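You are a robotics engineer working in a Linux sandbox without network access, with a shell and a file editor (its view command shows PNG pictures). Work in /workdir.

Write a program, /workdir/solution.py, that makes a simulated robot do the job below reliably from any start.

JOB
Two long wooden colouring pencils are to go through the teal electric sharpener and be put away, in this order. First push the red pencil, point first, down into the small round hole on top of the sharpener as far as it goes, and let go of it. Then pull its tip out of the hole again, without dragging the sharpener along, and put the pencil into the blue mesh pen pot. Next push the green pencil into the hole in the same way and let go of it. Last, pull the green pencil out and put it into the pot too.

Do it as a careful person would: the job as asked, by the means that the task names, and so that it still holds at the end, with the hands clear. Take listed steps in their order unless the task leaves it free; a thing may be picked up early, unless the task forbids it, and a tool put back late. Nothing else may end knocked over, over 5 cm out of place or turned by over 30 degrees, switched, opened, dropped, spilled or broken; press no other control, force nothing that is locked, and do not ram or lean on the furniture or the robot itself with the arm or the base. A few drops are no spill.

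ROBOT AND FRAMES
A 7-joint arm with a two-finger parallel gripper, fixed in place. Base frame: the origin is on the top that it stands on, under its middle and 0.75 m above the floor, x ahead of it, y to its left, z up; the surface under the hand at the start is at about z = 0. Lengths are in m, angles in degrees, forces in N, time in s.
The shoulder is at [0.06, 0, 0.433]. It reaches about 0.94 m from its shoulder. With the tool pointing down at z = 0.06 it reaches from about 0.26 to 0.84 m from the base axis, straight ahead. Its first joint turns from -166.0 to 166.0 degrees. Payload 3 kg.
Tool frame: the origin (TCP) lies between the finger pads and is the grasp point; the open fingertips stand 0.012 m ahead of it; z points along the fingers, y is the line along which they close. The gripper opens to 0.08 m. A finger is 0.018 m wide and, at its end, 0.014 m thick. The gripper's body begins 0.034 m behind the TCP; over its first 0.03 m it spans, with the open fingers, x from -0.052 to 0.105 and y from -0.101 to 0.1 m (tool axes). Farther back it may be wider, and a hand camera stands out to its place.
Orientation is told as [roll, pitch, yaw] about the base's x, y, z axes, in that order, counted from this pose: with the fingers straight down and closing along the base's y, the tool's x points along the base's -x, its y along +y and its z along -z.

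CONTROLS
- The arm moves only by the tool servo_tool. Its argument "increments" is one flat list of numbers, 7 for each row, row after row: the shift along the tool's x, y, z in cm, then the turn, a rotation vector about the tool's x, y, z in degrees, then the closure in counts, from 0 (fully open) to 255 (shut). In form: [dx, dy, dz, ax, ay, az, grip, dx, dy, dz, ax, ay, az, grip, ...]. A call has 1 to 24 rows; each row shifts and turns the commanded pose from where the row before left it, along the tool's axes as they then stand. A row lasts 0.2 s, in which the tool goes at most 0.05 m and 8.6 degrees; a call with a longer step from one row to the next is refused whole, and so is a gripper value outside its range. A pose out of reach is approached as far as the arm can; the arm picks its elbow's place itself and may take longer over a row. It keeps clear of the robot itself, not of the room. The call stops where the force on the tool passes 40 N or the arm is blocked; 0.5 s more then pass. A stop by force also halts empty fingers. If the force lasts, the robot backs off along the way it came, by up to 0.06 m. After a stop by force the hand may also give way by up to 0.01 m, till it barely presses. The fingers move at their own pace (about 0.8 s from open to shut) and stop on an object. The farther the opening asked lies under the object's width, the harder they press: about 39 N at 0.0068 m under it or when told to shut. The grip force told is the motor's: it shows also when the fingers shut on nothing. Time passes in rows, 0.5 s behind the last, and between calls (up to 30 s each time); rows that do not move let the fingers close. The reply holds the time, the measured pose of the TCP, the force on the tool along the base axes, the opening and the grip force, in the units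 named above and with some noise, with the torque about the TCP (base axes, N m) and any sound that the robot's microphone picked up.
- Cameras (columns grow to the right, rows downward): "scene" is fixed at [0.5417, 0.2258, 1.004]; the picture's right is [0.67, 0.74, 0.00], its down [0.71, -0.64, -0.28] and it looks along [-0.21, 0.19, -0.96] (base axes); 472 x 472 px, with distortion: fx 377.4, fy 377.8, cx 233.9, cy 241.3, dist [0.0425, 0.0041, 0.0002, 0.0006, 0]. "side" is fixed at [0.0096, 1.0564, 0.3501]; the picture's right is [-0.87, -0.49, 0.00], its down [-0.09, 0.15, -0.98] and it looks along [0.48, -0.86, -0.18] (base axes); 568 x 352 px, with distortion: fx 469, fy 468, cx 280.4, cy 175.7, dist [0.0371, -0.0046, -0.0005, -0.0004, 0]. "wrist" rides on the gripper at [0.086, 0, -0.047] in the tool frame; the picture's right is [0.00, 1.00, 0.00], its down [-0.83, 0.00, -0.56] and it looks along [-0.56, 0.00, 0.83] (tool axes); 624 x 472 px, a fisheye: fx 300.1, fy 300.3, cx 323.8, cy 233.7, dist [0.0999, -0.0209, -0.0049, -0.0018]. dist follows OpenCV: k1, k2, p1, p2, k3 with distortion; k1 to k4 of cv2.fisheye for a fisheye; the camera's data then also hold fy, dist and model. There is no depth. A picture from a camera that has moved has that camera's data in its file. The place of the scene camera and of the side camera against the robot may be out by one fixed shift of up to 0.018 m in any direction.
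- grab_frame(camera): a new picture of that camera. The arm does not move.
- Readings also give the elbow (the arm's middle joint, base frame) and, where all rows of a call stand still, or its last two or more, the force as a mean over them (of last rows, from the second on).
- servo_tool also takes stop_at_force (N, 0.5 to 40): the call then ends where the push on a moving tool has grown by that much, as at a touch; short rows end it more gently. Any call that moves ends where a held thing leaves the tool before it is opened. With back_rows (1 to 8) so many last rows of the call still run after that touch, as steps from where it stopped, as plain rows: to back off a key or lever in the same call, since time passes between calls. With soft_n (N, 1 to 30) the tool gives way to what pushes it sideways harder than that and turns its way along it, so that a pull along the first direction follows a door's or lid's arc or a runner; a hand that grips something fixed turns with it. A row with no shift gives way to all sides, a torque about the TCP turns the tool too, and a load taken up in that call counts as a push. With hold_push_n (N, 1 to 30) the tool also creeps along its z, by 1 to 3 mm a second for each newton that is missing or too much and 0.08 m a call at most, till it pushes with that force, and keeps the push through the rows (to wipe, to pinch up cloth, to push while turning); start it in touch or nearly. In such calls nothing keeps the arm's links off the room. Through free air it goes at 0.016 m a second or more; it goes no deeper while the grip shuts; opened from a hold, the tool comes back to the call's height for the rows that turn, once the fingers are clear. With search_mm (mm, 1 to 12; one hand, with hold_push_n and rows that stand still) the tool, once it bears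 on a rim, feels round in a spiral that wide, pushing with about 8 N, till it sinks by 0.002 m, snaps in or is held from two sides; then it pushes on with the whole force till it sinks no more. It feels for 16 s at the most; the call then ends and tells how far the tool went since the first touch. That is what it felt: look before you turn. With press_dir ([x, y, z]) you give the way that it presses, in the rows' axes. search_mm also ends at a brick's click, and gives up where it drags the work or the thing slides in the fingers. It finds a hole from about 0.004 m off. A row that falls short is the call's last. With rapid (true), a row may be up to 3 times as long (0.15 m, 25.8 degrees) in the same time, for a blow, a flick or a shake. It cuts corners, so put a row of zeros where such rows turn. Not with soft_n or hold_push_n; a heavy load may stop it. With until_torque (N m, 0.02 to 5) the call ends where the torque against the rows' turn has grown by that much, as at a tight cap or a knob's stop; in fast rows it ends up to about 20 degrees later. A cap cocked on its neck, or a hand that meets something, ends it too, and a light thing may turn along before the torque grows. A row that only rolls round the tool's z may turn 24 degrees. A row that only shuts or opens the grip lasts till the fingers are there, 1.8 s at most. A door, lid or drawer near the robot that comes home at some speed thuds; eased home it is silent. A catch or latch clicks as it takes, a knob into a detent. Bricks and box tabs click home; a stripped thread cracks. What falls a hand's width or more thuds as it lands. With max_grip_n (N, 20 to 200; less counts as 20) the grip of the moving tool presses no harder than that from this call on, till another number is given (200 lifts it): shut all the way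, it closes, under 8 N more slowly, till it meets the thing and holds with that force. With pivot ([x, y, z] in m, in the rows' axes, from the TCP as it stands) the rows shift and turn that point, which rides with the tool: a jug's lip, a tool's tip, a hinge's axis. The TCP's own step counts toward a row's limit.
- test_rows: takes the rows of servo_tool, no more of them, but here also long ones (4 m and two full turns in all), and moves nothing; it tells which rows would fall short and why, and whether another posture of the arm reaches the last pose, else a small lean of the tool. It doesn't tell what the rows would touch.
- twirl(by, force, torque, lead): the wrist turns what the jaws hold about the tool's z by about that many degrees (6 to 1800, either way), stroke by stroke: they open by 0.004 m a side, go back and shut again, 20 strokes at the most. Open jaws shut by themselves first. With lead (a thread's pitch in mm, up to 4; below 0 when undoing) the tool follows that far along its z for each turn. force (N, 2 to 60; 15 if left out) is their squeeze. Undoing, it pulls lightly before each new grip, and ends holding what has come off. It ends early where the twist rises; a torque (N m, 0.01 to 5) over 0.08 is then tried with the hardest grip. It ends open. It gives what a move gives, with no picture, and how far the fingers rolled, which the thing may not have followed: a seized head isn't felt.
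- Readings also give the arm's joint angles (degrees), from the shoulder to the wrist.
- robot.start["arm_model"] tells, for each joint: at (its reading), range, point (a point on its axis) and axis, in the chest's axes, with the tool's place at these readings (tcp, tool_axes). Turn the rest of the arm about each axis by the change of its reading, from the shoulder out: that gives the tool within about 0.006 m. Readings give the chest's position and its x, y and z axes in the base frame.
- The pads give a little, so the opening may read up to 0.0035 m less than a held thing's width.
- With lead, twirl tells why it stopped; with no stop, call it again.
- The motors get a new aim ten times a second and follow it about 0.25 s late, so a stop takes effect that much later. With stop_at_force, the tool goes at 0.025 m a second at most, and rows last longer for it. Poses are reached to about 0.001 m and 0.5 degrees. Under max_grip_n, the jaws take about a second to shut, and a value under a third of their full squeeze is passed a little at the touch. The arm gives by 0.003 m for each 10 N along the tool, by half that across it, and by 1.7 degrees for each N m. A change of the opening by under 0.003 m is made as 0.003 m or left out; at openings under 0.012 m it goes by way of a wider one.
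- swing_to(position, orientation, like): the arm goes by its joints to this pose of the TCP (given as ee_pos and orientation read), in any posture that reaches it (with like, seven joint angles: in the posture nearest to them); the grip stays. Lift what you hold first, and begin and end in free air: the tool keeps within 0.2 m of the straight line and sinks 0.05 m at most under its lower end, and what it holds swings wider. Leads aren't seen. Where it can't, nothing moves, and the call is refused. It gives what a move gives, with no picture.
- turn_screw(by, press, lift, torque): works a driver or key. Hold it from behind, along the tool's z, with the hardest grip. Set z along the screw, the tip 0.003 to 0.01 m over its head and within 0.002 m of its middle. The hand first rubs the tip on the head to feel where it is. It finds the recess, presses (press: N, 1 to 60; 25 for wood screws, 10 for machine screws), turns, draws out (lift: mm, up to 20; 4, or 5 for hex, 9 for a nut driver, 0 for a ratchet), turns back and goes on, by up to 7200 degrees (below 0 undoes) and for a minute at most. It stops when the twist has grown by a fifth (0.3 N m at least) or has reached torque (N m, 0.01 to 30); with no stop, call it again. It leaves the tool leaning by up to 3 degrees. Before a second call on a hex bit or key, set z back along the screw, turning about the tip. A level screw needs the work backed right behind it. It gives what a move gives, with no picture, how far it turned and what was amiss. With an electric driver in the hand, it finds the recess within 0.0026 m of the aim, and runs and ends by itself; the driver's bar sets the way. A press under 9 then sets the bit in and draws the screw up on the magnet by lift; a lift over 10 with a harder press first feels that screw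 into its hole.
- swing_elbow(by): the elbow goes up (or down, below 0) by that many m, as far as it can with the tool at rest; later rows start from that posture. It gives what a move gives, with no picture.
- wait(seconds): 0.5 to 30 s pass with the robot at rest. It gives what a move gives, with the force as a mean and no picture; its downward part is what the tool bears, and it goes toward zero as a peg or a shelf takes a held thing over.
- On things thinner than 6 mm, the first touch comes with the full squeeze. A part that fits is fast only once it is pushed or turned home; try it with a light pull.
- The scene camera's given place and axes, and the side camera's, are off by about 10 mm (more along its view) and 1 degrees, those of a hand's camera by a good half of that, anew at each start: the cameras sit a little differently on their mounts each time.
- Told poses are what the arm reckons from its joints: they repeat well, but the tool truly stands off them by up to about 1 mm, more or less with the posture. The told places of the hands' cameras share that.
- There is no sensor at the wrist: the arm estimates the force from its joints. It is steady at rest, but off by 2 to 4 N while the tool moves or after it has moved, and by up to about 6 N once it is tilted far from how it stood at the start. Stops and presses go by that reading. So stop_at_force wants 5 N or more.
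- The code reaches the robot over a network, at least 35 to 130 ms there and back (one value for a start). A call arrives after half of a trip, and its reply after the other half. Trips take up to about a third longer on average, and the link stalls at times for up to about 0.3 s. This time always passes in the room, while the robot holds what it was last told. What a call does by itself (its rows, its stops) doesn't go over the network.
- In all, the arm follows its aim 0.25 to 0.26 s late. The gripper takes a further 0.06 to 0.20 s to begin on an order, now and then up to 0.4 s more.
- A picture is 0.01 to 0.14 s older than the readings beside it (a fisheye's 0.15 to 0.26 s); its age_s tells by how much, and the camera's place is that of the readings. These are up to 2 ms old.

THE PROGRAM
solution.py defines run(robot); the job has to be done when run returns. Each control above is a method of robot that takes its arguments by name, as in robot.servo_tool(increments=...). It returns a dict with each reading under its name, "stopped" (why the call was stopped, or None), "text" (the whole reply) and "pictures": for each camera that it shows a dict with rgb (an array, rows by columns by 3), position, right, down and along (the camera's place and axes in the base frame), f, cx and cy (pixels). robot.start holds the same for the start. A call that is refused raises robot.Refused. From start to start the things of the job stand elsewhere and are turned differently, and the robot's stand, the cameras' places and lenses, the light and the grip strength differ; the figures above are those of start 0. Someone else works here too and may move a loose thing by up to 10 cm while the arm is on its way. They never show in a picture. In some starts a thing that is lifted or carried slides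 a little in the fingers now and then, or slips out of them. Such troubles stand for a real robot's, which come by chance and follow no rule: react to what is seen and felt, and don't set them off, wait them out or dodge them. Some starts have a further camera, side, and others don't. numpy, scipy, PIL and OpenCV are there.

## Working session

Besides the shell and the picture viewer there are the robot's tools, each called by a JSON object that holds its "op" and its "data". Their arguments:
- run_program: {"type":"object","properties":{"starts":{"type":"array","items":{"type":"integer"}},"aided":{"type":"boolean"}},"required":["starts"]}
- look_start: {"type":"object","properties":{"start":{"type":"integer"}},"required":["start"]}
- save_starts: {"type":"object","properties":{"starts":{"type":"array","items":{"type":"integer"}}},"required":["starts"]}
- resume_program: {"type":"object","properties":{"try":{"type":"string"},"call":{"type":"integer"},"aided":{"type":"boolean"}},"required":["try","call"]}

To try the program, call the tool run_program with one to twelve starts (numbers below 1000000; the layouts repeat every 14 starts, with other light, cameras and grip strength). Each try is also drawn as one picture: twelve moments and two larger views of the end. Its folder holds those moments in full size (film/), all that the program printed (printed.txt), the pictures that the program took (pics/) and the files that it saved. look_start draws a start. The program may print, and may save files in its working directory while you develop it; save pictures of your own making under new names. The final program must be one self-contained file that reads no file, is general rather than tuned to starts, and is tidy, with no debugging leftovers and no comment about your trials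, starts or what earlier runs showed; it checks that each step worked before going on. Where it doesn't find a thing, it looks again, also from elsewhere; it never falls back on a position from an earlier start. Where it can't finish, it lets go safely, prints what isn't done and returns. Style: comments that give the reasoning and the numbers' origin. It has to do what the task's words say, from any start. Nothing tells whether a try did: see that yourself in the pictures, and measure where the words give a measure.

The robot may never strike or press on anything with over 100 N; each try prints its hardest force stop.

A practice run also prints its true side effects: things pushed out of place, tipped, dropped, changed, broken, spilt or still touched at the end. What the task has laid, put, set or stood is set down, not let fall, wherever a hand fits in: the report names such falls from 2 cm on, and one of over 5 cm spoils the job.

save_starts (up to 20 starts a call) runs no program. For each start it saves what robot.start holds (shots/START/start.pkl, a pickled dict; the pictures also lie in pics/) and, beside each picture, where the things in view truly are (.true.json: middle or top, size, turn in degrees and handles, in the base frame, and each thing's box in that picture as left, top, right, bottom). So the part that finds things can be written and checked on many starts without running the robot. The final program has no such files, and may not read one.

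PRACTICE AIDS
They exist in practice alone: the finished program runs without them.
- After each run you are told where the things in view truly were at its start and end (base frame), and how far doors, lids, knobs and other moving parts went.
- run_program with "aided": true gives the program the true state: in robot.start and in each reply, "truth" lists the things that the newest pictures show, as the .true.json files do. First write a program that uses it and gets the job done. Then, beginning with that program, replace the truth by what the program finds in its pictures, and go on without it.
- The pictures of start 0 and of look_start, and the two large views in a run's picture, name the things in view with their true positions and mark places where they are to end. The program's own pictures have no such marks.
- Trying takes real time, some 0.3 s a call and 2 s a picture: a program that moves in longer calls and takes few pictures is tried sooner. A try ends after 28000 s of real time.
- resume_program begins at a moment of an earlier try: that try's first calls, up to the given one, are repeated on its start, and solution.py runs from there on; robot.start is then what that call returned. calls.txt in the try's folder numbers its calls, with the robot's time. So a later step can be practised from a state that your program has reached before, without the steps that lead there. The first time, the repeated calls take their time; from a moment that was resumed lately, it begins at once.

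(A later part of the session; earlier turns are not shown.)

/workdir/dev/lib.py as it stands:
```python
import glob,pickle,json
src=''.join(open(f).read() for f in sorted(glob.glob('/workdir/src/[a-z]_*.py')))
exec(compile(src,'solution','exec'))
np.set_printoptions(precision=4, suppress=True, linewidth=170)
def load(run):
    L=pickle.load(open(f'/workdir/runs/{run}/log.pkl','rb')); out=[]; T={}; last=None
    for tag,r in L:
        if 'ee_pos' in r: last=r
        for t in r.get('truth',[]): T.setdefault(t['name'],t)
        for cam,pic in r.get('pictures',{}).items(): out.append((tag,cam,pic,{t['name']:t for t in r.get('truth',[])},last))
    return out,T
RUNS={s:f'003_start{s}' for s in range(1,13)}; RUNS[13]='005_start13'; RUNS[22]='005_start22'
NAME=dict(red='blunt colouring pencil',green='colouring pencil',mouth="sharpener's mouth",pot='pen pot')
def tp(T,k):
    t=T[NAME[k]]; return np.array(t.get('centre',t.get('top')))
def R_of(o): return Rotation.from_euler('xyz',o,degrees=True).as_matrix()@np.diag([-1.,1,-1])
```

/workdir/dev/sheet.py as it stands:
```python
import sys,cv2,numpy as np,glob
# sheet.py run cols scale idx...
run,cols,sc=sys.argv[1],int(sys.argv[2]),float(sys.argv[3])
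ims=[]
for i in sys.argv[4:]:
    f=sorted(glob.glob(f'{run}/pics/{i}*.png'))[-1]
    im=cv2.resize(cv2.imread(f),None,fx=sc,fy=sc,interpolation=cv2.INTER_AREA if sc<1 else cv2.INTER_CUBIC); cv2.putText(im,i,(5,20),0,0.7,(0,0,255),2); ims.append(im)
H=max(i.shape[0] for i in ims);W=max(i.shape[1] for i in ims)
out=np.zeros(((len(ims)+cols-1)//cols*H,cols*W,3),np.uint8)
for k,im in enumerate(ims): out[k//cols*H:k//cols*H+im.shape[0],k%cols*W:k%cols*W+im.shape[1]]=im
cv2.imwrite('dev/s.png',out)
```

```bash
cd /workdir && sed -n '110,125p' runs/009_start2/out.txt | cut -c1-200; grep -n "put_away" runs/009_start2/out.txt | sed -n '14,40p' | cut -c1-200; grep -n "measure_held" runs/009_start2/out.txt | cut -c1-150; echo; sed -n 26,34p runs/009_start2/out.txt | cut -c1-180; ls runs/009_start2/pics | grep png | tr '\n' ' '
```

```text
    > measure_held ['red'] Pencil([-1.312e+02 -1.000e-01  5.710e+01],[ 0.925  0.003 -0.381]) 0.0s
    > share ['yellow'] 0.000 0.0s
    > share ['blue'] 0.173 0.0s
  99 put_away:servo_tool 154.9 [0.64, 0.6414, 0.139] [-0.2, 43.6, -94.1] F [-1.8, 3.5, 2.8] w 0.0064  
    > measure_held ['red'] Pencil([-1.306e+02 -1.000e-01  5.700e+01],[ 0.924  0.002 -0.381]) 0.0s
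    > share ['yellow'] 0.000 0.0s
    > share ['blue'] 0.140 0.0s
  102 put_away:servo_tool 157.4 [0.64, 0.6412, 0.1379] [-0.1, 43.6, -94.0] F [-1.7, 1.2, -0.2] w 0.0264  
  103 put_away:servo_tool 159.0 [0.6372, 0.6073, 0.194] [-0.1, 43.6, -94.0] F [-1.2, 2.4, -1.4] w 0.0264  
  104 survey:servo_tool 160.7 [0.6373, 0.6075, 0.349] [-0.3, 43.4, -94.1] F [-0.3, -0.3, -0.6] w 0.0264  
  105 survey:servo_tool 162.3 [0.6375, 0.6077, 0.3498] [-0.2, 43.5, -94.1] F [-0.4, -0.5, -0.4] w 0.0799  
  106 survey:servo_tool 163.7 [0.6369, 0.6074, 0.4498] [-0.3, 43.4, -94.1] F [1.1, 1.1, -2.6] w 0.0799  
  107 survey:swing_to 166.1 [0.3966, 0.3683, 0.4504] [0.2, 0.3, -46.0] F [0.3, 1.6, -0.6] w 0.0799  
  110 survey:swing_to 170.2 [0.4924, 0.3419, 0.4499] [0.0, 40.0, 44.0] F [-1.7, 0.6, 0.5] w 0.0799  
  113 survey:swing_to 174.4 [0.5147, 0.2465, 0.4501] [-0.1, 4.9, 134.0] F [-0.3, 1.0, -0.8] w 0.0799  
    > find_mouth  [0.5395 0.1967 0.118 ] 0.2s
181:  162 put_away/look_ahead:servo_tool 244.6 [0.4721, 0.2165, 0.35] [-0.3, 74.7, 162.1] F [-1.4, 1.0, 0.1] w 0.0064  
182:  163 put_away/look_ahead:swing_to 250.4 [0.5686, 0.4676, 0.3496] [-0.2, 54.2, -93.8] F [-2.1, 0.4, -0.4] w 0.0064  
185:  166 put_away:servo_tool 253.7 [0.6278, 0.693, 0.3313] [0.0, 59.9, -93.7] F [-1.6, 0.0, -1.3] w 0.0064  
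189:  169 put_away:servo_tool 256.2 [0.6262, 0.6685, 0.256] [-4.5, 69.0, -98.8] F [-2.9, -0.4, -1.1] w 0.0064  
193:  172 put_away:servo_tool 262.5 [0.6229, 0.6369, 0.1568] [-5.2, 63.2, -99.5] F [-2.0, 1.0, 0.1] w 0.0062 stopped in row 23: the force on the tool changed by as much as was asked; the commanded pos
208:  186 put_away/look_ahead:swing_to 286.3 [0.6115, 0.4272, 0.3504] [0.4, 54.0, -80.2] F [-1.5, -1.0, -0.1] w 0.0062  
211:  189 put_away:servo_tool 290.4 [0.6189, 0.6618, 0.3319] [-5.3, 62.4, -86.5] F [-1.8, 0.8, -0.1] w 0.0062  
215:  192 put_away:servo_tool 293.5 [0.6199, 0.6386, 0.2536] [-4.1, 59.7, -85.5] F [-1.8, -0.5, -0.4] w 0.0062  
219:  195 put_away:servo_tool 296.2 [0.6202, 0.6348, 0.2413] [-4.3, 59.3, -85.7] F [0.3, 0.3, 1.5] w 0.0062 stopped in row 5: the force on the tool changed by as much as was asked; the commanded pose 
234:  209 put_away/look_ahead:swing_to 319.4 [0.611, 0.4278, 0.3501] [0.3, 54.1, -80.3] F [-0.8, -0.1, -0.5] w 0.0062  
237:  212 put_away:servo_tool 322.8 [0.6182, 0.6617, 0.3308] [-5.3, 54.4, -86.7] F [-1.1, -0.8, -1.5] w 0.0062  
241:  215 put_away:servo_tool 325.2 [0.6216, 0.6401, 0.2606] [-1.5, 68.9, -82.4] F [-1.9, 0.6, -1.3] w 0.0062  
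245:  218 put_away:servo_tool 332.1 [0.626, 0.605, 0.1544] [-1.5, 55.1, -82.2] F [-1.5, 0.1, 0.9] w 0.0062 stopped in row 24: the force on the tool changed by as much as was asked; the commanded pose 
260:  232 put_away/look_ahead:swing_to 355.4 [0.6647, 0.3939, 0.3501] [0.2, 53.9, -67.8] F [-1.4, -0.1, -0.5] w 0.0062  
263:  235 put_away:servo_tool 358.9 [0.6207, 0.6231, 0.3316] [-1.1, 53.4, -69.7] F [-0.3, -0.4, 0.0] w 0.0062  
267:  238 put_away:servo_tool 361.2 [0.6306, 0.5998, 0.2531] [-1.6, 51.2, -69.7] F [-1.1, 0.3, -0.5] w 0.0062  
271:  241 put_away:servo_tool 368.1 [0.6453, 0.5676, 0.1479] [1.5, 49.3, -66.2] F [0.3, 0.3, -0.6] w 0.0062 stopped in row 24: the force on the tool changed by as much as was asked; the commanded pose
275:  244 put_away:servo_tool 370.6 [0.6439, 0.5672, 0.1482] [1.5, 49.4, -66.3] F [0.9, 0.6, -0.9] w 0.0263  
276:  245 put_away:servo_tool 372.1 [0.6579, 0.5317, 0.1996] [1.5, 49.4, -66.3] F [0.0, 2.1, -0.9] w 0.0263  
42:    > measure_held ['red'] Pencil([-127.9    0.8   38.8],[ 0.977  0.001 -0.213]) 0.0s
47:    > measure_held ['red'] Pencil([-129.6    1.1   37.4],[ 0.98   0.002 -0.2  ]) 0.0s
106:    > measure_held ['red'] Pencil([-130.5   -0.4   56.1],[ 0.927  0.008 -0.375]) 0.0s
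110:    > measure_held ['red'] Pencil([-1.312e+02 -1.000e-01  5.710e+01],[ 0.925  0.003 -0.381]) 0.0s
114:    > measure_held ['red'] Pencil([-1.306e+02 -1.000e-01  5.700e+01],[ 0.924  0.002 -0.381]) 0.0s
157:    > measure_held ['green'] Pencil([-130.     1.2   39.8],[ 0.976 -0.003 -0.218]) 0.0s
160:    > measure_held ['green'] Pencil([-130.9    0.8   39. ],[ 0.977 -0.003 -0.212]) 0.0s
163:    > measure_held ['green'] Pencil([-130.6    1.1   39.6],[ 0.976 -0.002 -0.216]) 0.0s
186:    > measure_held ['green'] Pencil([-146.1    5.3    9.5],[ 0.998 -0.032 -0.047]) 0.0s
190:    > measure_held ['green'] Pencil([-139.4    7.5   26.4],[ 0.985 -0.047 -0.164]) 0.0s
212:    > measure_held ['green'] Pencil([-141.     6.5   33.5],[ 0.977 -0.036 -0.211]) 0.0s
216:    > measure_held ['green'] Pencil([-133.5    9.1   45.4],[ 0.952 -0.061 -0.299]) 0.0s
238:    > measure_held ['green'] Pencil([-150.8    1.6   10.1],[ 0.999 -0.008 -0.049]) 0.0s
242:    > measure_held ['green'] Pencil([-132.7    2.8   48.5],[ 0.948 -0.014 -0.317]) 0.0s
264:    > measure_held ['green'] Pencil([-132.5    2.8   55. ],[ 0.933 -0.015 -0.36 ]) 0.0s
268:    > measure_held ['green'] Pencil([-130.2   -2.3   58.1],[ 0.923  0.014 -0.383]) 0.0s
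272:    > measure_held ['green'] Pencil([-127.5   -0.7   58.6],[ 0.92   0.007 -0.391]) 0.0s

    > measure_lying ['red'] Pencil([541.4 463.3   3.7],[ 0.704 -0.71  -0.   ]) 0.0s
    > find_mouth  None 0.0s
    > find_pot  None 0.0s
  20 pick_up:servo_tool 29.6 [0.6386, 0.3647, 0.2003] [-0.2, -12.2, 134.8] F [0.4, 1.3, -1.5] w 0.0254  
  21 pick_up:servo_tool 35.3 [0.638, 0.364, 0.069] [0.3, -12.0, 134.7] F [1.3, 1.5, 0.1] w 0.0254  
    > measure_lying ['red'] Pencil([539.6 464.    3.7],[ 0.707 -0.708 -0.   ]) 0.0s
  24 pick_up/touch_desk:servo_tool 39.2 [0.6379, 0.3658, 0.0175] [0.3, -12.0, 134.7] F [0.6, 0.4, 0.9] w 0.0254  
  25 pick_up/touch_desk:servo_tool 41.4 [0.6392, 0.3653, 0.0142] [0.3, -12.0, 134.7] F [-0.8, -0.4, 0.4] w 0.0254 stopped in row 8: the force on the tool changed by as much as was 
  26 pick_up:servo_tool 43.0 [0.6393, 0.3653, 0.0142] [0.3, -12.0, 134.7] F [-0.7, -0.4, 0.2] w 0.0068  
000_scene.png 000_side.png 000_wrist.png 006_wrist.png 010_wrist.png 013_wrist.png 019_wrist.png 023_wrist.png 028_wrist.png 038_wrist.png 042_wrist.png 045_wrist.png 054_wrist.png 057_wrist.png 065_wrist.png 071_wrist.png 082_wrist.png 085_wrist.png 089_wrist.png 093_wrist.png 103_wrist.png 107_wrist.png 110_wrist.png 114_wrist.png 117_wrist.png 121_wrist.png 124_wrist.png 133_wrist.png 137_wrist.png 140_wrist.png 146_wrist.png 149_wrist.png 154_wrist.png 163_wrist.png 166_wrist.png 169_wrist.png 173_wrist.png 181_wrist.png 184_wrist.png 190_wrist.png 196_wrist.png 199_wrist.png 203_wrist.png 213_wrist.png 216_wrist.png 219_wrist.png 223_wrist.png 226_wrist.png 229_wrist.png 239_wrist.png 242_wrist.png 245_wrist.png 249_wrist.png 252_wrist.png 255_wrist.png 265_wrist.png 268_wrist.png 271_wrist.png 275_wrist.png 278_wrist.png 281_wrist.png 284_wrist.png 294_wrist.png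 297_wrist.png 300_wrist.png 
```

View /workdir/runs/009_start2/film.png

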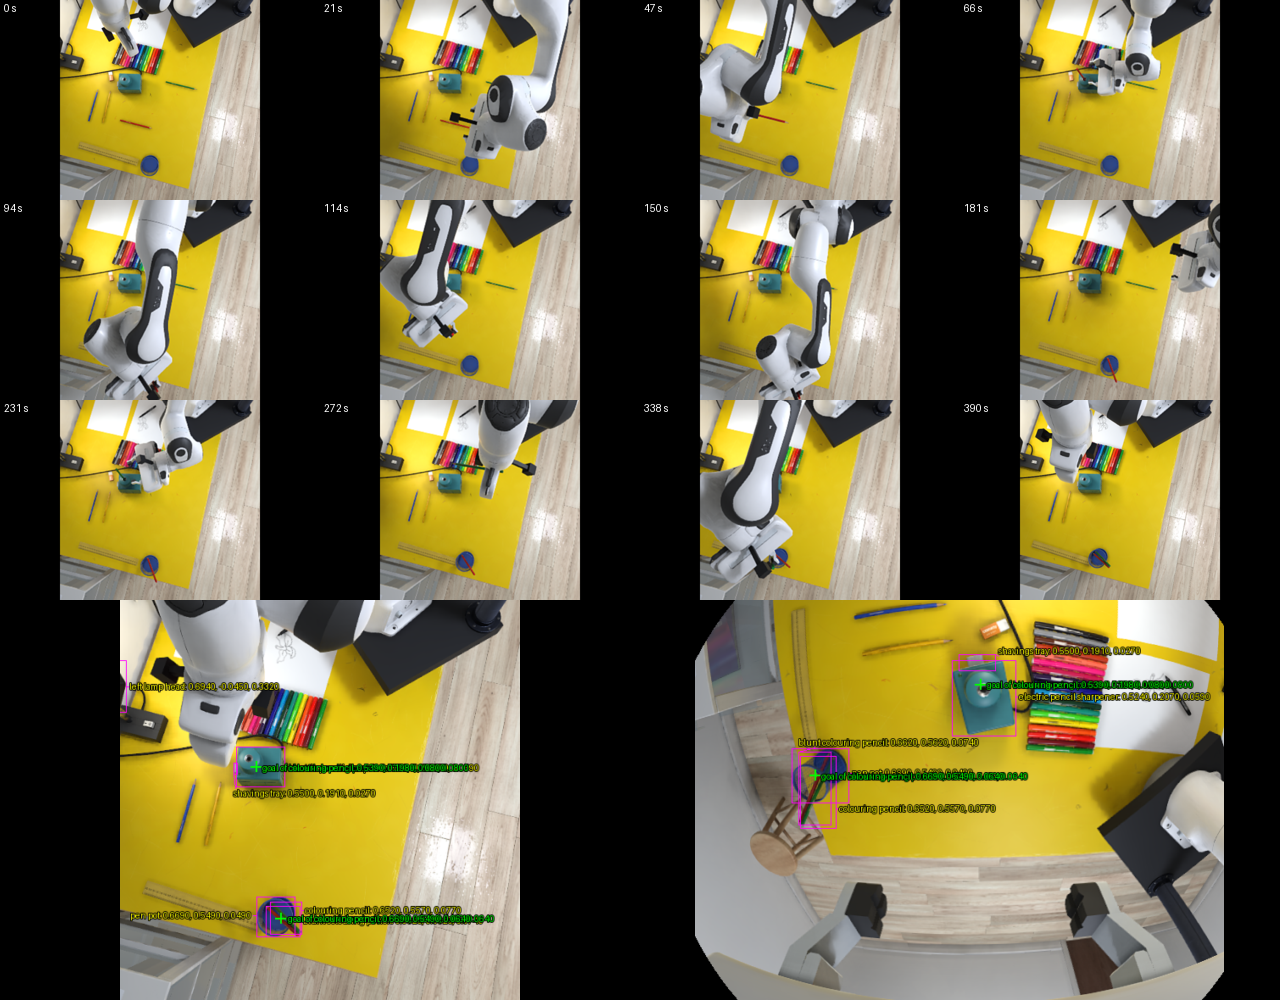

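```bash
cd /workdir && python3 dev/sheet.py runs/009_start2 3 0.8 042 107 110 114 190 196 199 219 223
```

```text
(no output)
```

View /workdir/dev/s.png

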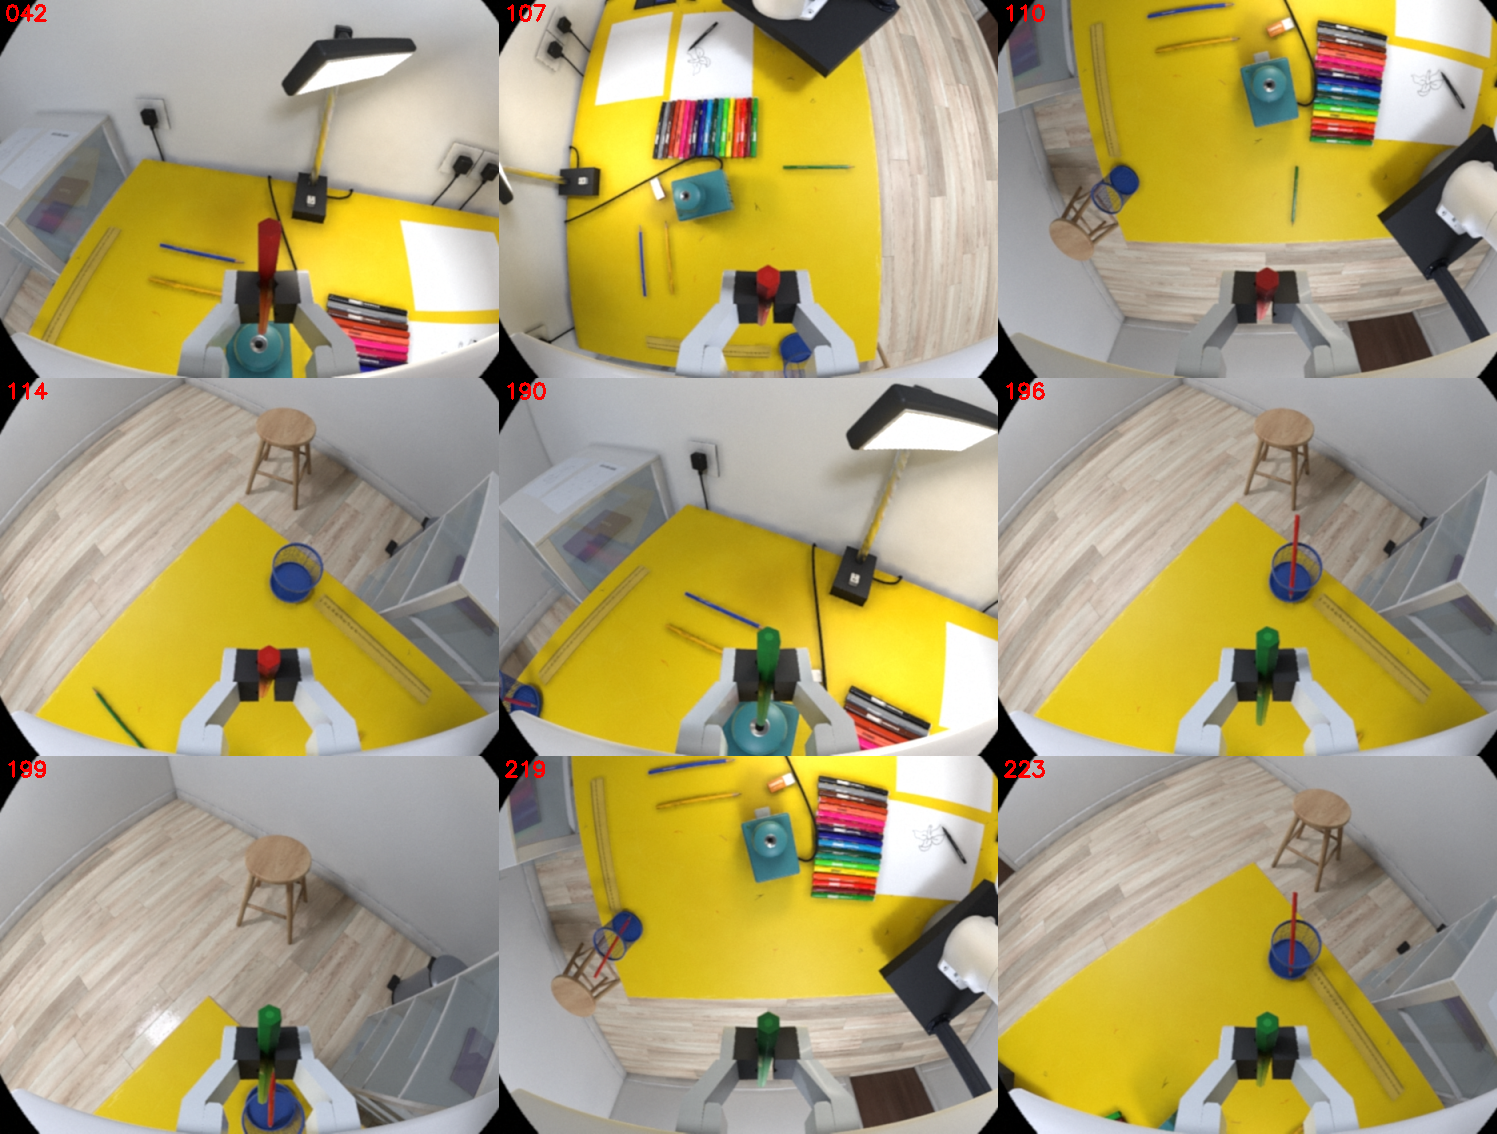

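```bash
cd /workdir && cat > dev/t.py <<'E'
from lib import *
import sys
for run in sys.argv[1:]:
    L=pickle.load(open(f'/workdir/runs/{run}/log.pkl','rb')); last=None; prev=None
    for i,(tag,r) in enumerate(L):
        if 'ee_pos' in r: last=r
        if 'wrist' in r.get('pictures',{}) and last['width']<0.012:
            tcp=np.array(last['ee_pos']); R=R_of(last['orientation'])
            for t in r['truth']:
                if 'colouring pencil' in t['name']:
                    m=(np.array(t['centre'])-tcp)@R
                    if np.linalg.norm(m)<0.1:
                        if prev is None or np.linalg.norm(m-prev)>0.002: print(run[4:],i,tag[:28],last['clock'],t['name'][:5],(m*1000).round(1),'ang %.1f'%np.degrees(np.arctan2(m[2]-.009,-m[0])), last['width'],last['grip_force'])
                        prev=m
print(t)
E
cd dev; python3 t.py 009_start{1,2,3,4,5,6}
```

```text
start1 31 push_in/look_ahead:grab_fram 50.5 blunt [-45.7   0.4  20.5] ang 14.1 0.007 30.1
start1 56 pull_out:grab_frame 81.0 blunt [-51.4   0.5  14.5] ang 6.1 0.007 29.8
start1 105 push_in/look_ahead:grab_fram 155.9 colou [-41.8  -0.3  20.5] ang 15.4 0.006 29.9
start1 127 pull_out:grab_frame 183.3 colou [-53.7  -0.2  15.2] ang 6.6 0.0065 30.1
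start1 132 put_away/look_ahead:grab_fra 191.5 colou [-55.6   0.4  16.2] ang 7.4 0.0065 29.9
start1 141 put_away:grab_frame 204.6 blunt [-65.1  19.1  26.6] ang 15.1 0.0065 30.4
start1 141 put_away:grab_frame 204.6 colou [-55.9  -0.5  16.4] ang 7.5 0.0065 30.4
start2 31 push_in/look_ahead:grab_fram 51.0 blunt [-45.5   0.5  21.8] ang 15.7 0.006 35.0
start2 53 pull_out:grab_frame 79.2 blunt [-53.9  -0.6  13.8] ang 5.1 0.0064 35.0
start2 58 put_away/look_ahead:grab_fra 88.3 blunt [-55.4  -0.4  16.9] ang 8.1 0.0064 35.0
start2 69 survey:grab_frame 103.7 blunt [-55.7   0.5  19.2] ang 10.4 0.0064 35.2
start2 75 put_away/look_ahead:grab_fra 115.3 blunt [-55.2  -0.1  24.8] ang 15.9 0.0064 35.8
start2 89 survey:grab_frame 134.9 blunt [-54.7  -0.3  27.2] ang 18.4 0.0064 35.0
start2 135 push_in/look_ahead:grab_fram 212.0 colou [-47.1   0.2  20.3] ang 13.5 0.0068 35.0
start2 160 pull_out:grab_frame 241.6 colou [-54.2  -0.   14.5] ang 5.8 0.0064 35.2
start2 179 survey:grab_frame 271.6 colou [-55.1  -0.1  19.2] ang 10.5 0.0062 35.5
start2 185 survey:grab_frame 280.0 colou [-54.9  -0.5  22.4] ang 13.7 0.0062 34.9
start2 225 survey:grab_frame 340.8 colou [-56.1   0.6  24.8] ang 15.7 0.0062 34.7
start2 234 put_away/look_ahead:grab_fra 356.5 colou [-55.4   0.   29.8] ang 20.5 0.0062 34.9
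start2 243 put_away:grab_frame 369.1 blunt [-64.7  11.6  38.7] ang 24.6 0.0062 34.8
start2 243 put_away:grab_frame 369.1 colou [-54.9  -0.2  29.8] ang 20.7 0.0062 34.8
start3 34 lay_down:grab_frame 55.4 blunt [-18.6   0.8  14.7] ang 16.9 0.0068 34.8
start3 73 push_in/look_ahead:grab_fram 118.6 blunt [-10.2  -0.   12.6] ang 19.5 0.0061 35.1
start3 95 pull_out:grab_frame 148.3 blunt [-55.3   0.3  14.2] ang 5.4 0.0061 35.0
start3 111 survey:grab_frame 174.6 blunt [-55.6  -0.3  16.7] ang 7.9 0.0061 35.0
start3 114 survey:grab_frame 178.8 blunt [-55.6   0.5  18.5] ang 9.7 0.0061 35.1
start3 142 survey:grab_frame 227.1 blunt [-59.4   0.2  23. ] ang 13.3 0.0065 34.9
start3 148 survey:grab_frame 235.6 blunt [-59.    0.6  25.5] ang 15.6 0.0065 35.2
start3 176 survey:grab_frame 281.9 blunt [-61.1  -0.   27.2] ang 16.6 0.0065 34.8
start4 91 push_in/look_ahead:grab_fram 146.7 blunt [-2.5 -0.6 10.7] ang 33.7 0.0059 44.5
start4 110 survey:grab_frame 170.9 blunt [-1.   0.5 11.5] ang 68.7 0.0059 43.9
start4 141 push_in/look_ahead:grab_fram 216.0 blunt [-4.   0.2 12.1] ang 37.6 0.0059 43.9
start4 166 pull_out:grab_frame 246.6 blunt [-54.2  -0.4  14.3] ang 5.6 0.0063 44.1
start4 171 put_away/look_ahead:grab_fra 254.2 blunt [-54.4   1.   16.6] ang 7.9 0.0063 44.6
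start4 215 push_in/look_ahead:grab_fram 327.9 colou [-47.8  -0.5  23.4] ang 16.8 0.0059 44.4
start4 240 pull_out:grab_frame 357.3 colou [-55.1  -1.1  14.8] ang 6.0 0.0063 44.2
start4 254 put_away:grab_frame 377.1 blunt [-81.1  38.8  -1.3] ang -7.2 0.0063 44.1
start4 254 put_away:grab_frame 377.1 colou [-55.5   0.8  16.5] ang 7.7 0.0063 44.1
start5 32 survey:grab_frame 60.5 blunt [-32.5  -0.1  18. ] ang 15.4 0.0068 44.2
start6 33 lay_down:grab_frame 55.9 blunt [-2.8  0.3 12.7] ang 52.6 0.0062 21.2
start6 72 push_in/look_ahead:grab_fram 121.3 blunt [-19.4   0.   18.5] ang 26.0 0.0061 20.9
start6 109 pull_out:grab_frame 162.1 blunt [-52.3   0.2  14.7] ang 6.2 0.0066 20.4
start6 117 put_away:grab_frame 176.0 blunt [-54.8  -0.2  17.1] ang 8.4 0.0066 21.0
start6 158 push_in/look_ahead:grab_fram 244.4 colou [-47.3   0.4  20.1] ang 13.3 0.007 21.3
start6 180 pull_out:grab_frame 273.8 colou [-53.   -0.3  14.5] ang 5.9 0.0072 21.3
start6 195 put_away/look_ahead:grab_fra 296.4 colou [-53.5  -0.6  11. ] ang 2.1 0.0064 21.8
start6 204 put_away:grab_frame 309.4 blunt [-64.1  15.5  19.6] ang 9.4 0.0064 21.6
start6 204 put_away:grab_frame 309.4 colou [-53.9  -0.4  11.3] ang 2.4 0.0064 21.6
{'name': 'electric pencil sharpener', 'centre': [0.583, 0.16, 0.059], 'size': [0.084, 0.11, 0.118], 'yaw': 134.0, 'tilt': 0, 'foot_top_z': [0.0, 0.118]}
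```

```bash
cd /workdir && sed -n '10,32p' runs/009_start4/out.txt | cut -c1-170; echo ...; grep -n -B14 "did not go" runs/009_start4/out.txt | cut -c1-190 | head -40; echo; grep -n -A14 "put_away/look_ahead:swing" runs/009_start4/out.txt | tail -18 | cut -c1-190; echo ---5; sed -n '12,44p' runs/009_start5/out.txt | cut -c1-170
```

```text
    > find_pot  [0.49  0.391 0.   ] 0.3s
    > find_potted ['red'] None 0.2s
    > find_potted ['green'] None 0.2s
    > find_standing ['red'] None 0.0s
    > measure_lying ['red'] Pencil([542.  457.6   3.7],[ 0.704 -0.711 -0.   ]) 0.0s
    > find_lying ['red'] Pencil([542.  457.6   3.7],[ 0.704 -0.711 -0.   ]) 2.2s
    > plan_grasp ['red'] (0.120,-1) 0.1s
  12 pick_up:swing_to 22.9 [0.6664, 0.3325, 0.3495] [0.0, 34.0, -45.4] F [0.2, -2.7, 0.1] w 0.08  
  13 pick_up:servo_tool 24.0 [0.6338, 0.3639, 0.35] [0.0, 34.0, -45.2] F [1.1, -2.3, 0.6] w 0.08  
  14 pick_up:servo_tool 25.6 [0.6342, 0.3643, 0.2291] [0.0, 34.1, -45.2] F [-1.0, -2.5, -0.2] w 0.08  
    > mount [-3.7  2.7 -5.9] [ 0.01  0.29 -0.1 ] 4 538
    > measure_lying ['red'] Pencil([541.9 461.    3.7],[ 0.705 -0.71  -0.   ]) 0.0s
    > find_mouth  [0.5166 0.2281 0.118 ] 0.0s
    > find_pot  [0.4924 0.3938 0.    ] 0.0s
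    > plan_grasp ['red'] (0.120,-1) 0.0s
  17 pick_up:servo_tool 29.1 [0.6252, 0.3766, 0.2009] [0.1, -12.1, -45.5] F [0.4, 0.3, -1.7] w 0.08  
    > measure_lying ['red'] Pencil([684.4 318.3   3.7],[-0.706  0.708  0.   ]) 0.0s
red pencil: the pencil is no longer where it was
  20 survey:servo_tool 31.9 [0.6258, 0.3775, 0.3499] [0.1, -12.0, -45.4] F [0.1, -0.1, -1.8] w 0.08  
  21 survey:servo_tool 33.1 [0.6258, 0.3774, 0.3496] [0.1, -12.0, -45.4] F [0.3, 0.0, -1.8] w 0.08  
  22 survey:servo_tool 34.4 [0.6255, 0.3771, 0.4504] [0.1, -12.0, -45.4] F [-0.8, -1.3, -0.3] w 0.08  
  23 survey:swing_to 40.5 [0.5579, 0.2653, 0.4501] [-0.2, 0.1, 170.4] F [-1.4, -1.6, -1.7] w 0.08  
  26 survey:swing_to 44.9 [0.4826, 0.3281, 0.4498] [-0.2, 40.0, 80.3] F [-1.1, -1.1, 0.5] w 0.08  
...
112-    > find_mouth  [0.5167 0.2275 0.118 ] 0.0s
113-  92 push_in:servo_tool 148.7 [0.5069, 0.2306, 0.2695] [-1.2, 77.9, 165.4] F [1.0, -0.2, -2.5] w 0.0059  
114-    > measure_held ['red'] Pencil([-87.3   0.3  28.4],[ 0.979  0.002 -0.203]) 0.0s
115-    > find_mouth  [0.5157 0.228  0.118 ] 0.0s
116-  95 push_in/aim_at_mouth:servo_tool 151.1 [0.5054, 0.2309, 0.2243] [1.7, 78.5, 168.1] F [2.6, -2.2, -2.4] w 0.0059  
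117-    > measure_held ['red'] Pencil([-87.8   0.1  27.1],[ 0.982  0.005 -0.188]) 0.0s
118-    > find_mouth  [0.516  0.2278 0.118 ] 0.0s
119-  98 push_in/aim_at_mouth:servo_tool 153.0 [0.5071, 0.2308, 0.2243] [0.4, 79.4, 166.8] F [2.1, -2.0, -1.5] w 0.0059  
120-    > measure_held ['red'] Pencil([-87.8  -0.   27.6],[ 0.981  0.004 -0.193]) 0.0s
121-    > find_mouth  [0.516  0.2278 0.118 ] 0.0s
122-  101 push_in/aim_at_mouth:servo_tool 154.9 [0.5062, 0.2305, 0.2243] [0.2, 78.7, 166.7] F [2.3, 0.0, -2.7] w 0.0059  
123-    > measure_held ['red'] Pencil([-87.5  -0.1  27.6],[ 0.981  0.005 -0.194]) 0.0s
124-    > find_mouth  [0.516 0.228 0.118] 0.0s
125-  104 push_in:servo_tool 160.2 [0.5064, 0.2307, 0.1893] [0.7, 78.9, 167.2] F [1.1, -0.8, -2.0] w 0.0059 stopped in row 18: the force on the tool changed by as much as was asked; the comm
126:red pencil: the pencil did not go into the hole
--
134-    > find_pot  [0.468 0.473 0.   ] 0.3s
135-    > find_potted ['red'] None 0.2s
136-    > find_potted ['green'] None 0.2s
137-    > choose  -13.552 0.0s
138-  117 push_in/look_ahead:swing_to 182.6 [0.3942, 0.3182, 0.35] [-0.3, 53.8, 166.3] F [0.6, -2.3, -1.7] w 0.0059  
139-    > mount [-3.2  2.7 -6.8] [-0.    0.32 -0.18] 6 1366
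140-    > find_mouth  [0.5167 0.2278 0.118 ] 0.0s
141-  120 push_in:servo_tool 185.6 [0.5067, 0.2314, 0.2684] [-0.1, 78.5, 166.4] F [2.1, -3.2, -1.5] w 0.0059  
142-    > measure_held ['red'] Pencil([-87.9   0.9  26.7],[ 0.983 -0.001 -0.184]) 0.0s
143-    > find_mouth  [0.5155 0.2278 0.118 ] 0.0s
144-  123 push_in/aim_at_mouth:servo_tool 187.9 [0.5063, 0.231, 0.2247] [0.1, 79.8, 166.6] F [3.0, -0.9, -2.9] w 0.0059  
145-    > measure_held ['red'] Pencil([-88.2   0.8  26.2],[ 0.984  0.001 -0.178]) 0.0s
146-    > find_mouth  [0.5157 0.2278 0.118 ] 0.0s
147-  126 push_in:servo_tool 193.4 [0.5063, 0.2315, 0.1898] [0.5, 80.1, 167.0] F [2.3, -0.7, -3.5] w 0.0059 stopped in row 18: the force on the tool changed by as much as was asked; the comm
148:red pencil: the pencil did not go into the hole

202-    > share ['yellow'] 0.000 0.0s
203-    > share ['blue'] 0.403 0.0s
--
273:  243 put_away/look_ahead:swing_to 363.8 [0.4842, 0.3221, 0.3503] [-0.1, 53.9, -60.8] F [-1.0, -3.1, -0.6] w 0.0063  
274-    > mount [-3.3  2.8 -7.3] [ 0.01  0.32 -0.15] 8 2907
275-    > find_pot  [0.468 0.473 0.   ] 0.0s
276-  246 put_away:servo_tool 367.2 [0.4121, 0.541, 0.3312] [0.6, 59.9, -60.3] F [1.3, -3.4, 0.1] w 0.0063  
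277-    > measure_held ['green'] Pencil([-148.1    5.1    8.6],[ 0.999 -0.027 -0.04 ]) 0.0s
278-    > share ['yellow'] 0.014 0.0s
279-    > share ['blue'] 0.680 0.0s
280-  249 put_away:servo_tool 369.4 [0.4219, 0.5191, 0.2575] [-4.6, 69.6, -65.5] F [-0.4, -3.3, 0.8] w 0.0063  
281-    > measure_held ['green'] Pencil([-139.8   -0.2   33. ],[ 0.978  0.009 -0.209]) 0.0s
282-    > share ['yellow'] 0.000 0.0s
283-    > share ['blue'] 0.234 0.0s
284-  252 put_away:servo_tool 376.0 [0.4403, 0.4871, 0.1429] [0.8, 60.0, -60.0] F [-0.6, -3.0, -0.8] w 0.0063  
285-    > measure_held ['green'] Pencil([-139.4    1.7   34.7],[ 0.975 -0.006 -0.221]) 0.0s
286-    > share ['yellow'] 0.197 0.0s
287-    > share ['blue'] 0.317 0.0s
---5
    > find_potted ['green'] None 0.2s
    > find_standing ['red'] None 0.0s
    > measure_lying ['red'] Pencil([541.  392.1   3.7],[ 0.707 -0.707 -0.   ]) 0.0s
    > find_lying ['red'] Pencil([541.  392.1   3.7],[ 0.707 -0.707 -0.   ]) 2.0s
    > plan_grasp ['red'] (0.055,-1) 0.1s
  12 pick_up:swing_to 24.2 [0.6655, 0.2673, 0.3501] [0.0, 34.0, -45.1] F [-0.1, -2.0, 0.3] w 0.0801  
  13 pick_up:servo_tool 25.2 [0.6338, 0.2989, 0.3501] [0.0, 33.9, -45.0] F [1.9, -1.1, -1.0] w 0.0801  
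  14 pick_up:servo_tool 26.9 [0.6339, 0.2991, 0.23] [0.1, 34.0, -45.0] F [-0.8, -1.0, 1.0] w 0.0801  
    > mount [-1.3 -1.3 14.9] [-0.37 -0.18  0.1 ] 4 688
    > measure_lying ['red'] Pencil([540.9 392.1   3.7],[ 0.708 -0.706 -0.   ]) 0.0s
    > find_mouth  None 0.0s
    > find_pot  [0.4879 0.5312 0.    ] 0.0s
    > plan_grasp ['red'] (0.055,-1) 0.0s
  17 pick_up:servo_tool 30.6 [0.5785, 0.3547, 0.2003] [0.3, -12.0, -44.9] F [-0.7, -0.1, 1.5] w 0.0801  
    > measure_lying ['red'] Pencil([542.6 390.6   3.7],[ 0.707 -0.707 -0.   ]) 0.0s
    > find_mouth  None 0.0s
    > find_pot  None 0.0s
  20 pick_up:servo_tool 33.6 [0.5785, 0.3547, 0.2004] [0.2, -11.9, -44.8] F [-0.9, -1.1, 0.3] w 0.0265  
  21 pick_up:servo_tool 39.5 [0.5778, 0.3548, 0.0695] [-0.4, -11.9, -45.2] F [1.1, 1.9, 1.0] w 0.0265  
    > measure_lying ['red'] Pencil([541.  392.1   3.7],[ 0.708 -0.706 -0.   ]) 0.0s
  24 pick_up/touch_desk:servo_tool 43.5 [0.5782, 0.355, 0.0177] [0.0, -12.3, -44.7] F [0.0, -0.2, 0.6] w 0.0265  
  25 pick_up/touch_desk:servo_tool 45.8 [0.5786, 0.3555, 0.0139] [0.0, -12.3, -44.7] F [0.8, 0.0, 2.4] w 0.0265 stopped in row 9: the force on the tool changed by as much
  26 pick_up:servo_tool 47.3 [0.5786, 0.3555, 0.0139] [0.0, -12.3, -44.7] F [0.7, 0.4, 2.5] w 0.0068  
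  27 pick_up:servo_tool 48.9 [0.5788, 0.3547, 0.0343] [0.0, -12.3, -44.7] F [1.3, 0.5, 2.2] w 0.0068  
    > bare_spot  [0.3962 0.325  0.    ] 0.0s
  28 lay_down:servo_tool 51.7 [0.5789, 0.3534, 0.3496] [0.0, -12.2, -44.7] F [-0.3, -1.2, 2.8] w 0.0068  
red pencil: a pose is out of reach
  29 survey:servo_tool 53.2 [0.5792, 0.3531, 0.4493] [-0.1, -12.2, -44.7] F [-1.2, 1.9, 0.1] w 0.0068  
  30 survey:swing_to 59.4 [0.5364, 0.3046, 0.45] [-0.1, -0.1, 174.5] F [1.1, -0.6, 1.6] w 0.0068  
  33 survey:swing_to 64.1 [0.4568, 0.3626, 0.4501] [0.0, 40.0, 85.0] F [-0.9, 0.3, 1.3] w 0.0068  
  36 survey:swing_to 68.2 [0.3684, 0.3287, 0.4498] [-0.2, 5.0, -10.0] F [2.8, 0.8, 1.3] w 0.0068  
    > find_mouth  [0.5745 0.1745 0.118 ] 0.2s
    > find_pot  [0.4862 0.533  0.    ] 0.3s
```

View /workdir/runs/009_start4/film.png

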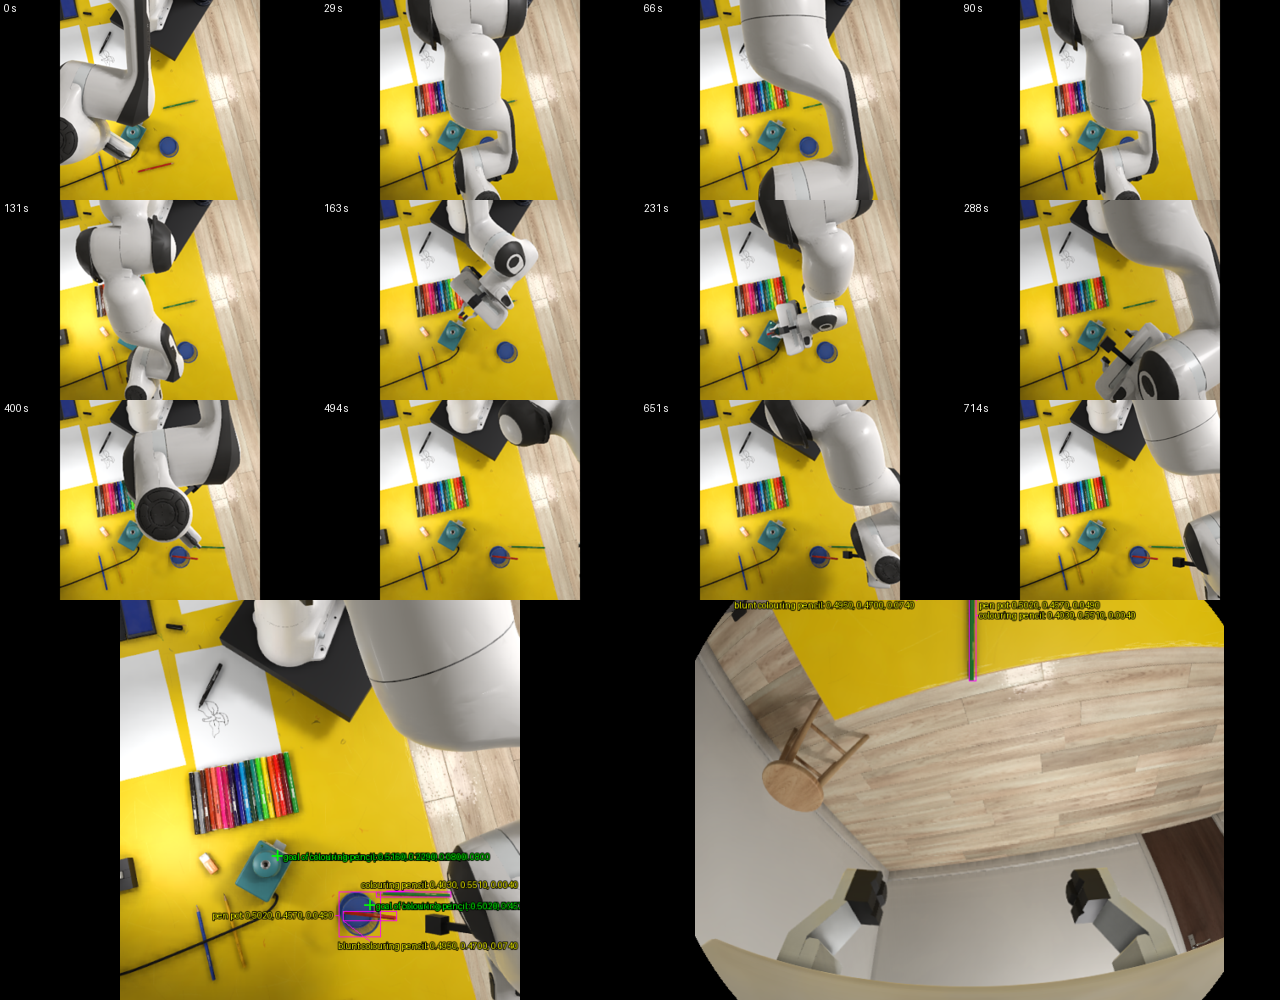

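```bash
cd /workdir && cat > dev/moves.py <<'E'
import sys,pickle,numpy as np
for run in sys.argv[1:]:
    L=pickle.load(open(f'/workdir/runs/{run}/log.pkl','rb')); last=None; P={}
    for i,(tag,r) in enumerate(L):
        if 'ee_pos' in r: last=r
        for t in r.get('truth',[]):
            n=t['name']
            if n in('pen pot',"sharpener's mouth"):
                c=np.array(t.get('centre',t.get('top')))
                if n in P and np.linalg.norm(c-P[n][0])>0.0025: print(run[4:],n,'calls',P[n][1],'->',i,tag[:30],last['clock'],P[n][0],c)
                P[n]=(c,i)
E
python3 dev/moves.py 009_start{1,2,3,4,5,6}; sed -n '76,112p' runs/009_start4/out.txt | cut -c1-170; sed -n '287,296p' runs/009_start4/out.txt | cut -c1-170; ls runs/009_start4/pics | grep png | tr '\n' ' ' | cut -c1-1500
```

```text
start2 pen pot calls 171 -> 172 put_away:servo_tool 262.5 [0.638 0.606 0.049] [0.648 0.579 0.049]
start2 pen pot calls 217 -> 218 put_away:servo_tool 332.1 [0.648 0.579 0.049] [0.666 0.551 0.049]
start4 pen pot calls 80 -> 81 pick_up:servo_tool 131.3 [0.491 0.395 0.049] [0.467 0.475 0.049]
start4 pen pot calls 251 -> 252 put_away:servo_tool 376.0 [0.467 0.475 0.049] [0.502 0.457 0.049]
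  60 survey:servo_tool 92.8 [0.6235, 0.3774, 0.3496] [0.0, -11.8, -45.2] F [-0.5, -0.9, -2.0] w 0.08  
  61 survey:servo_tool 94.0 [0.6237, 0.3774, 0.3494] [0.1, -11.9, -45.2] F [-0.4, -0.8, -1.9] w 0.08  
  62 survey:servo_tool 95.3 [0.6238, 0.3779, 0.4507] [0.1, -11.8, -45.2] F [-1.0, -1.8, -1.1] w 0.08  
  63 survey:swing_to 101.4 [0.5575, 0.265, 0.4495] [0.1, 0.1, 170.3] F [-1.4, -1.5, -1.9] w 0.08  
  66 survey:swing_to 105.8 [0.4822, 0.3282, 0.4496] [-0.1, 39.8, 80.5] F [-0.1, -1.6, -0.4] w 0.08  
  69 survey:swing_to 109.7 [0.3913, 0.3004, 0.4499] [0.0, 5.2, -14.6] F [-1.1, -0.4, 0.7] w 0.08  
    > find_mouth  [0.516  0.2273 0.118 ] 0.2s
    > find_pot  [0.49  0.391 0.   ] 0.3s
    > find_potted ['red'] None 0.2s
    > find_potted ['green'] None 0.2s
    > find_standing ['red'] None 0.0s
    > measure_lying ['red'] Pencil([540.6 461.    3.7],[ 0.704 -0.71  -0.   ]) 0.0s
    > find_lying ['red'] Pencil([540.6 461.    3.7],[ 0.704 -0.71  -0.   ]) 1.7s
    > plan_grasp ['red'] (0.090,1) 0.1s
  72 pick_up:swing_to 116.5 [0.5386, 0.4635, 0.3502] [-0.2, 34.0, 134.7] F [-0.7, 0.1, -0.1] w 0.08  
  73 pick_up:servo_tool 117.5 [0.5693, 0.4317, 0.3501] [0.4, 33.8, 134.9] F [-0.6, -0.6, 0.1] w 0.08  
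  74 pick_up:servo_tool 119.0 [0.5704, 0.4309, 0.2294] [-0.1, 34.1, 134.6] F [0.0, -1.1, -1.7] w 0.08  
    > measure_lying ['red'] Pencil([542.2 461.2   3.7],[ 0.707 -0.707 -0.   ]) 0.0s
    > find_mouth  [0.5166 0.2278 0.118 ] 0.0s
    > find_pot  [0.4918 0.3936 0.    ] 0.0s
    > plan_grasp ['red'] (0.090,1) 0.0s
  77 pick_up:servo_tool 122.5 [0.6076, 0.3966, 0.2013] [-0.3, -11.6, 135.5] F [-1.7, -1.8, -0.9] w 0.08  
    > measure_lying ['red'] Pencil([541.2 462.7   3.7],[ 0.703 -0.711 -0.   ]) 0.0s
    > find_mouth  None 0.0s
    > find_pot  [0.4912 0.3942 0.    ] 0.0s
  80 pick_up:servo_tool 125.5 [0.6077, 0.3963, 0.201] [-0.3, -11.9, 135.3] F [-1.3, -2.2, -0.4] w 0.0256  
  81 pick_up:servo_tool 131.3 [0.6074, 0.3961, 0.0699] [0.2, -12.0, 135.2] F [-2.2, -2.1, -0.4] w 0.0256  
    > measure_lying ['red'] Pencil([539.7 464.    3.7],[ 0.706 -0.708 -0.   ]) 0.0s
  84 pick_up/touch_desk:servo_tool 135.1 [0.607, 0.3957, 0.0166] [0.1, -12.0, 134.7] F [-1.5, -1.9, 0.0] w 0.0256  
  85 pick_up/touch_desk:servo_tool 137.2 [0.6071, 0.3959, 0.0138] [0.1, -12.0, 134.7] F [-2.1, -1.3, 0.2] w 0.0256 stopped in row 7: the force on the tool changed by as m
  86 pick_up:servo_tool 138.5 [0.6071, 0.3959, 0.0138] [0.1, -12.0, 134.7] F [-2.3, -1.8, 0.1] w 0.0067  
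  87 pick_up:servo_tool 139.9 [0.6073, 0.3961, 0.0336] [0.2, -12.0, 134.7] F [-0.2, -0.7, -0.4] w 0.0067  
    > choose  -13.502 0.0s
  88 push_in/look_ahead:servo_tool 142.7 [0.6067, 0.3959, 0.3494] [0.2, -12.0, 134.6] F [-1.2, -1.5, -0.1] w 0.0067  
  89 push_in/look_ahead:swing_to 145.6 [0.3938, 0.318, 0.3505] [0.2, 54.0, 166.4] F [1.5, -0.6, -1.8] w 0.0059  
    > mount [-3.5  2.5 -6.9] [-0.02  0.31 -0.15] 5 941
    > find_mouth  [0.5167 0.2275 0.118 ] 0.0s
    > share ['blue'] 0.317 0.0s
  255 put_away:servo_tool 378.7 [0.4404, 0.4872, 0.1433] [0.8, 60.0, -60.1] F [-0.7, -3.0, -0.1] w 0.0262  ['heard: thud']
  256 put_away:servo_tool 380.2 [0.4618, 0.4494, 0.1881] [0.8, 60.0, -60.1] F [-0.7, -2.7, -1.3] w 0.0262  
  257 survey:servo_tool 382.0 [0.4619, 0.4489, 0.3505] [0.6, 59.9, -60.2] F [0.1, -2.4, -0.1] w 0.0262  
  258 survey:servo_tool 383.1 [0.4955, 0.389, 0.3504] [0.8, 60.0, -60.1] F [1.2, -2.6, -0.9] w 0.0262  
  259 survey:servo_tool 384.9 [0.4955, 0.3891, 0.3504] [0.8, 60.0, -60.1] F [1.2, -2.4, -0.8] w 0.08  
  260 survey:servo_tool 386.2 [0.4955, 0.3886, 0.4496] [0.7, 59.9, -60.2] F [0.1, -1.8, -0.1] w 0.08  
  261 survey:swing_to 391.7 [0.5577, 0.2647, 0.45] [0.1, 0.0, 170.4] F [-0.1, -0.4, -2.1] w 0.08  
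  264 survey:swing_to 396.1 [0.4822, 0.3285, 0.4501] [0.0, 39.9, 80.5] F [-2.7, -1.4, 0.4] w 0.08  
  267 survey:swing_to 400.0 [0.3914, 0.3008, 0.4501] [0.0, 5.3, -14.6] F [-1.1, 0.1, 0.3] w 0.08  
000_scene.png 000_side.png 000_wrist.png 006_wrist.png 010_wrist.png 013_wrist.png 019_wrist.png 023_wrist.png 031_wrist.png 035_wrist.png 038_wrist.png 044_wrist.png 048_wrist.png 055_wrist.png 059_wrist.png 063_wrist.png 069_wrist.png 073_wrist.png 081_wrist.png 085_wrist.png 088_wrist.png 094_wrist.png 098_wrist.png 103_wrist.png 113_wrist.png 116_wrist.png 119_wrist.png 122_wrist.png 126_wrist.png 134_wrist.png 138_wrist.png 141_wrist.png 145_wrist.png 148_wrist.png 151_wrist.png 159_wrist.png 163_wrist.png 166_wrist.png 169_wrist.png 173_wrist.png 176_wrist.png 179_wrist.png 187_wrist.png 190_wrist.png 197_wrist.png 202_wrist.png 206_wrist.png 209_wrist.png 212_wrist.png 222_wrist.png 226_wrist.png 229_wrist.png 234_wrist.png 238_wrist.png 242_wrist.png 251_wrist.png 254_wrist.png 257_wrist.png 260_wrist.png 268_wrist.png 271_wrist.png 277_wrist.png 283_wrist.png 286_wrist.png 289_wrist.png 292_wrist.png 302_wrist.png 305_wrist.png 309_wrist.png 314_wrist.png 317_wrist.png 324_wrist.png 327_wrist.png 330_wrist.png 335_wrist.png 342_wrist.png 345_wrist.png 348_wrist.png 353_wrist.png 357_wrist.png 363_wrist.png 366_wrist.png 369_wrist.png 375_wrist.png 378_wrist.png 384_wrist.png 387_wrist.png 390_wrist.png 396_wrist.png 399_wrist.png 405_wrist.png 408_wrist.png 411_wrist.png 417_wrist.png 420_wrist.png 426_wrist.png 429_wrist.png 432_wrist.png 438_wrist.png 441_wrist.png 447_wrist.png 450_wrist.png 453_wrist.png 459_wrist.png 462_wrist.png 468_wrist.png 471_wrist.png 474
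```

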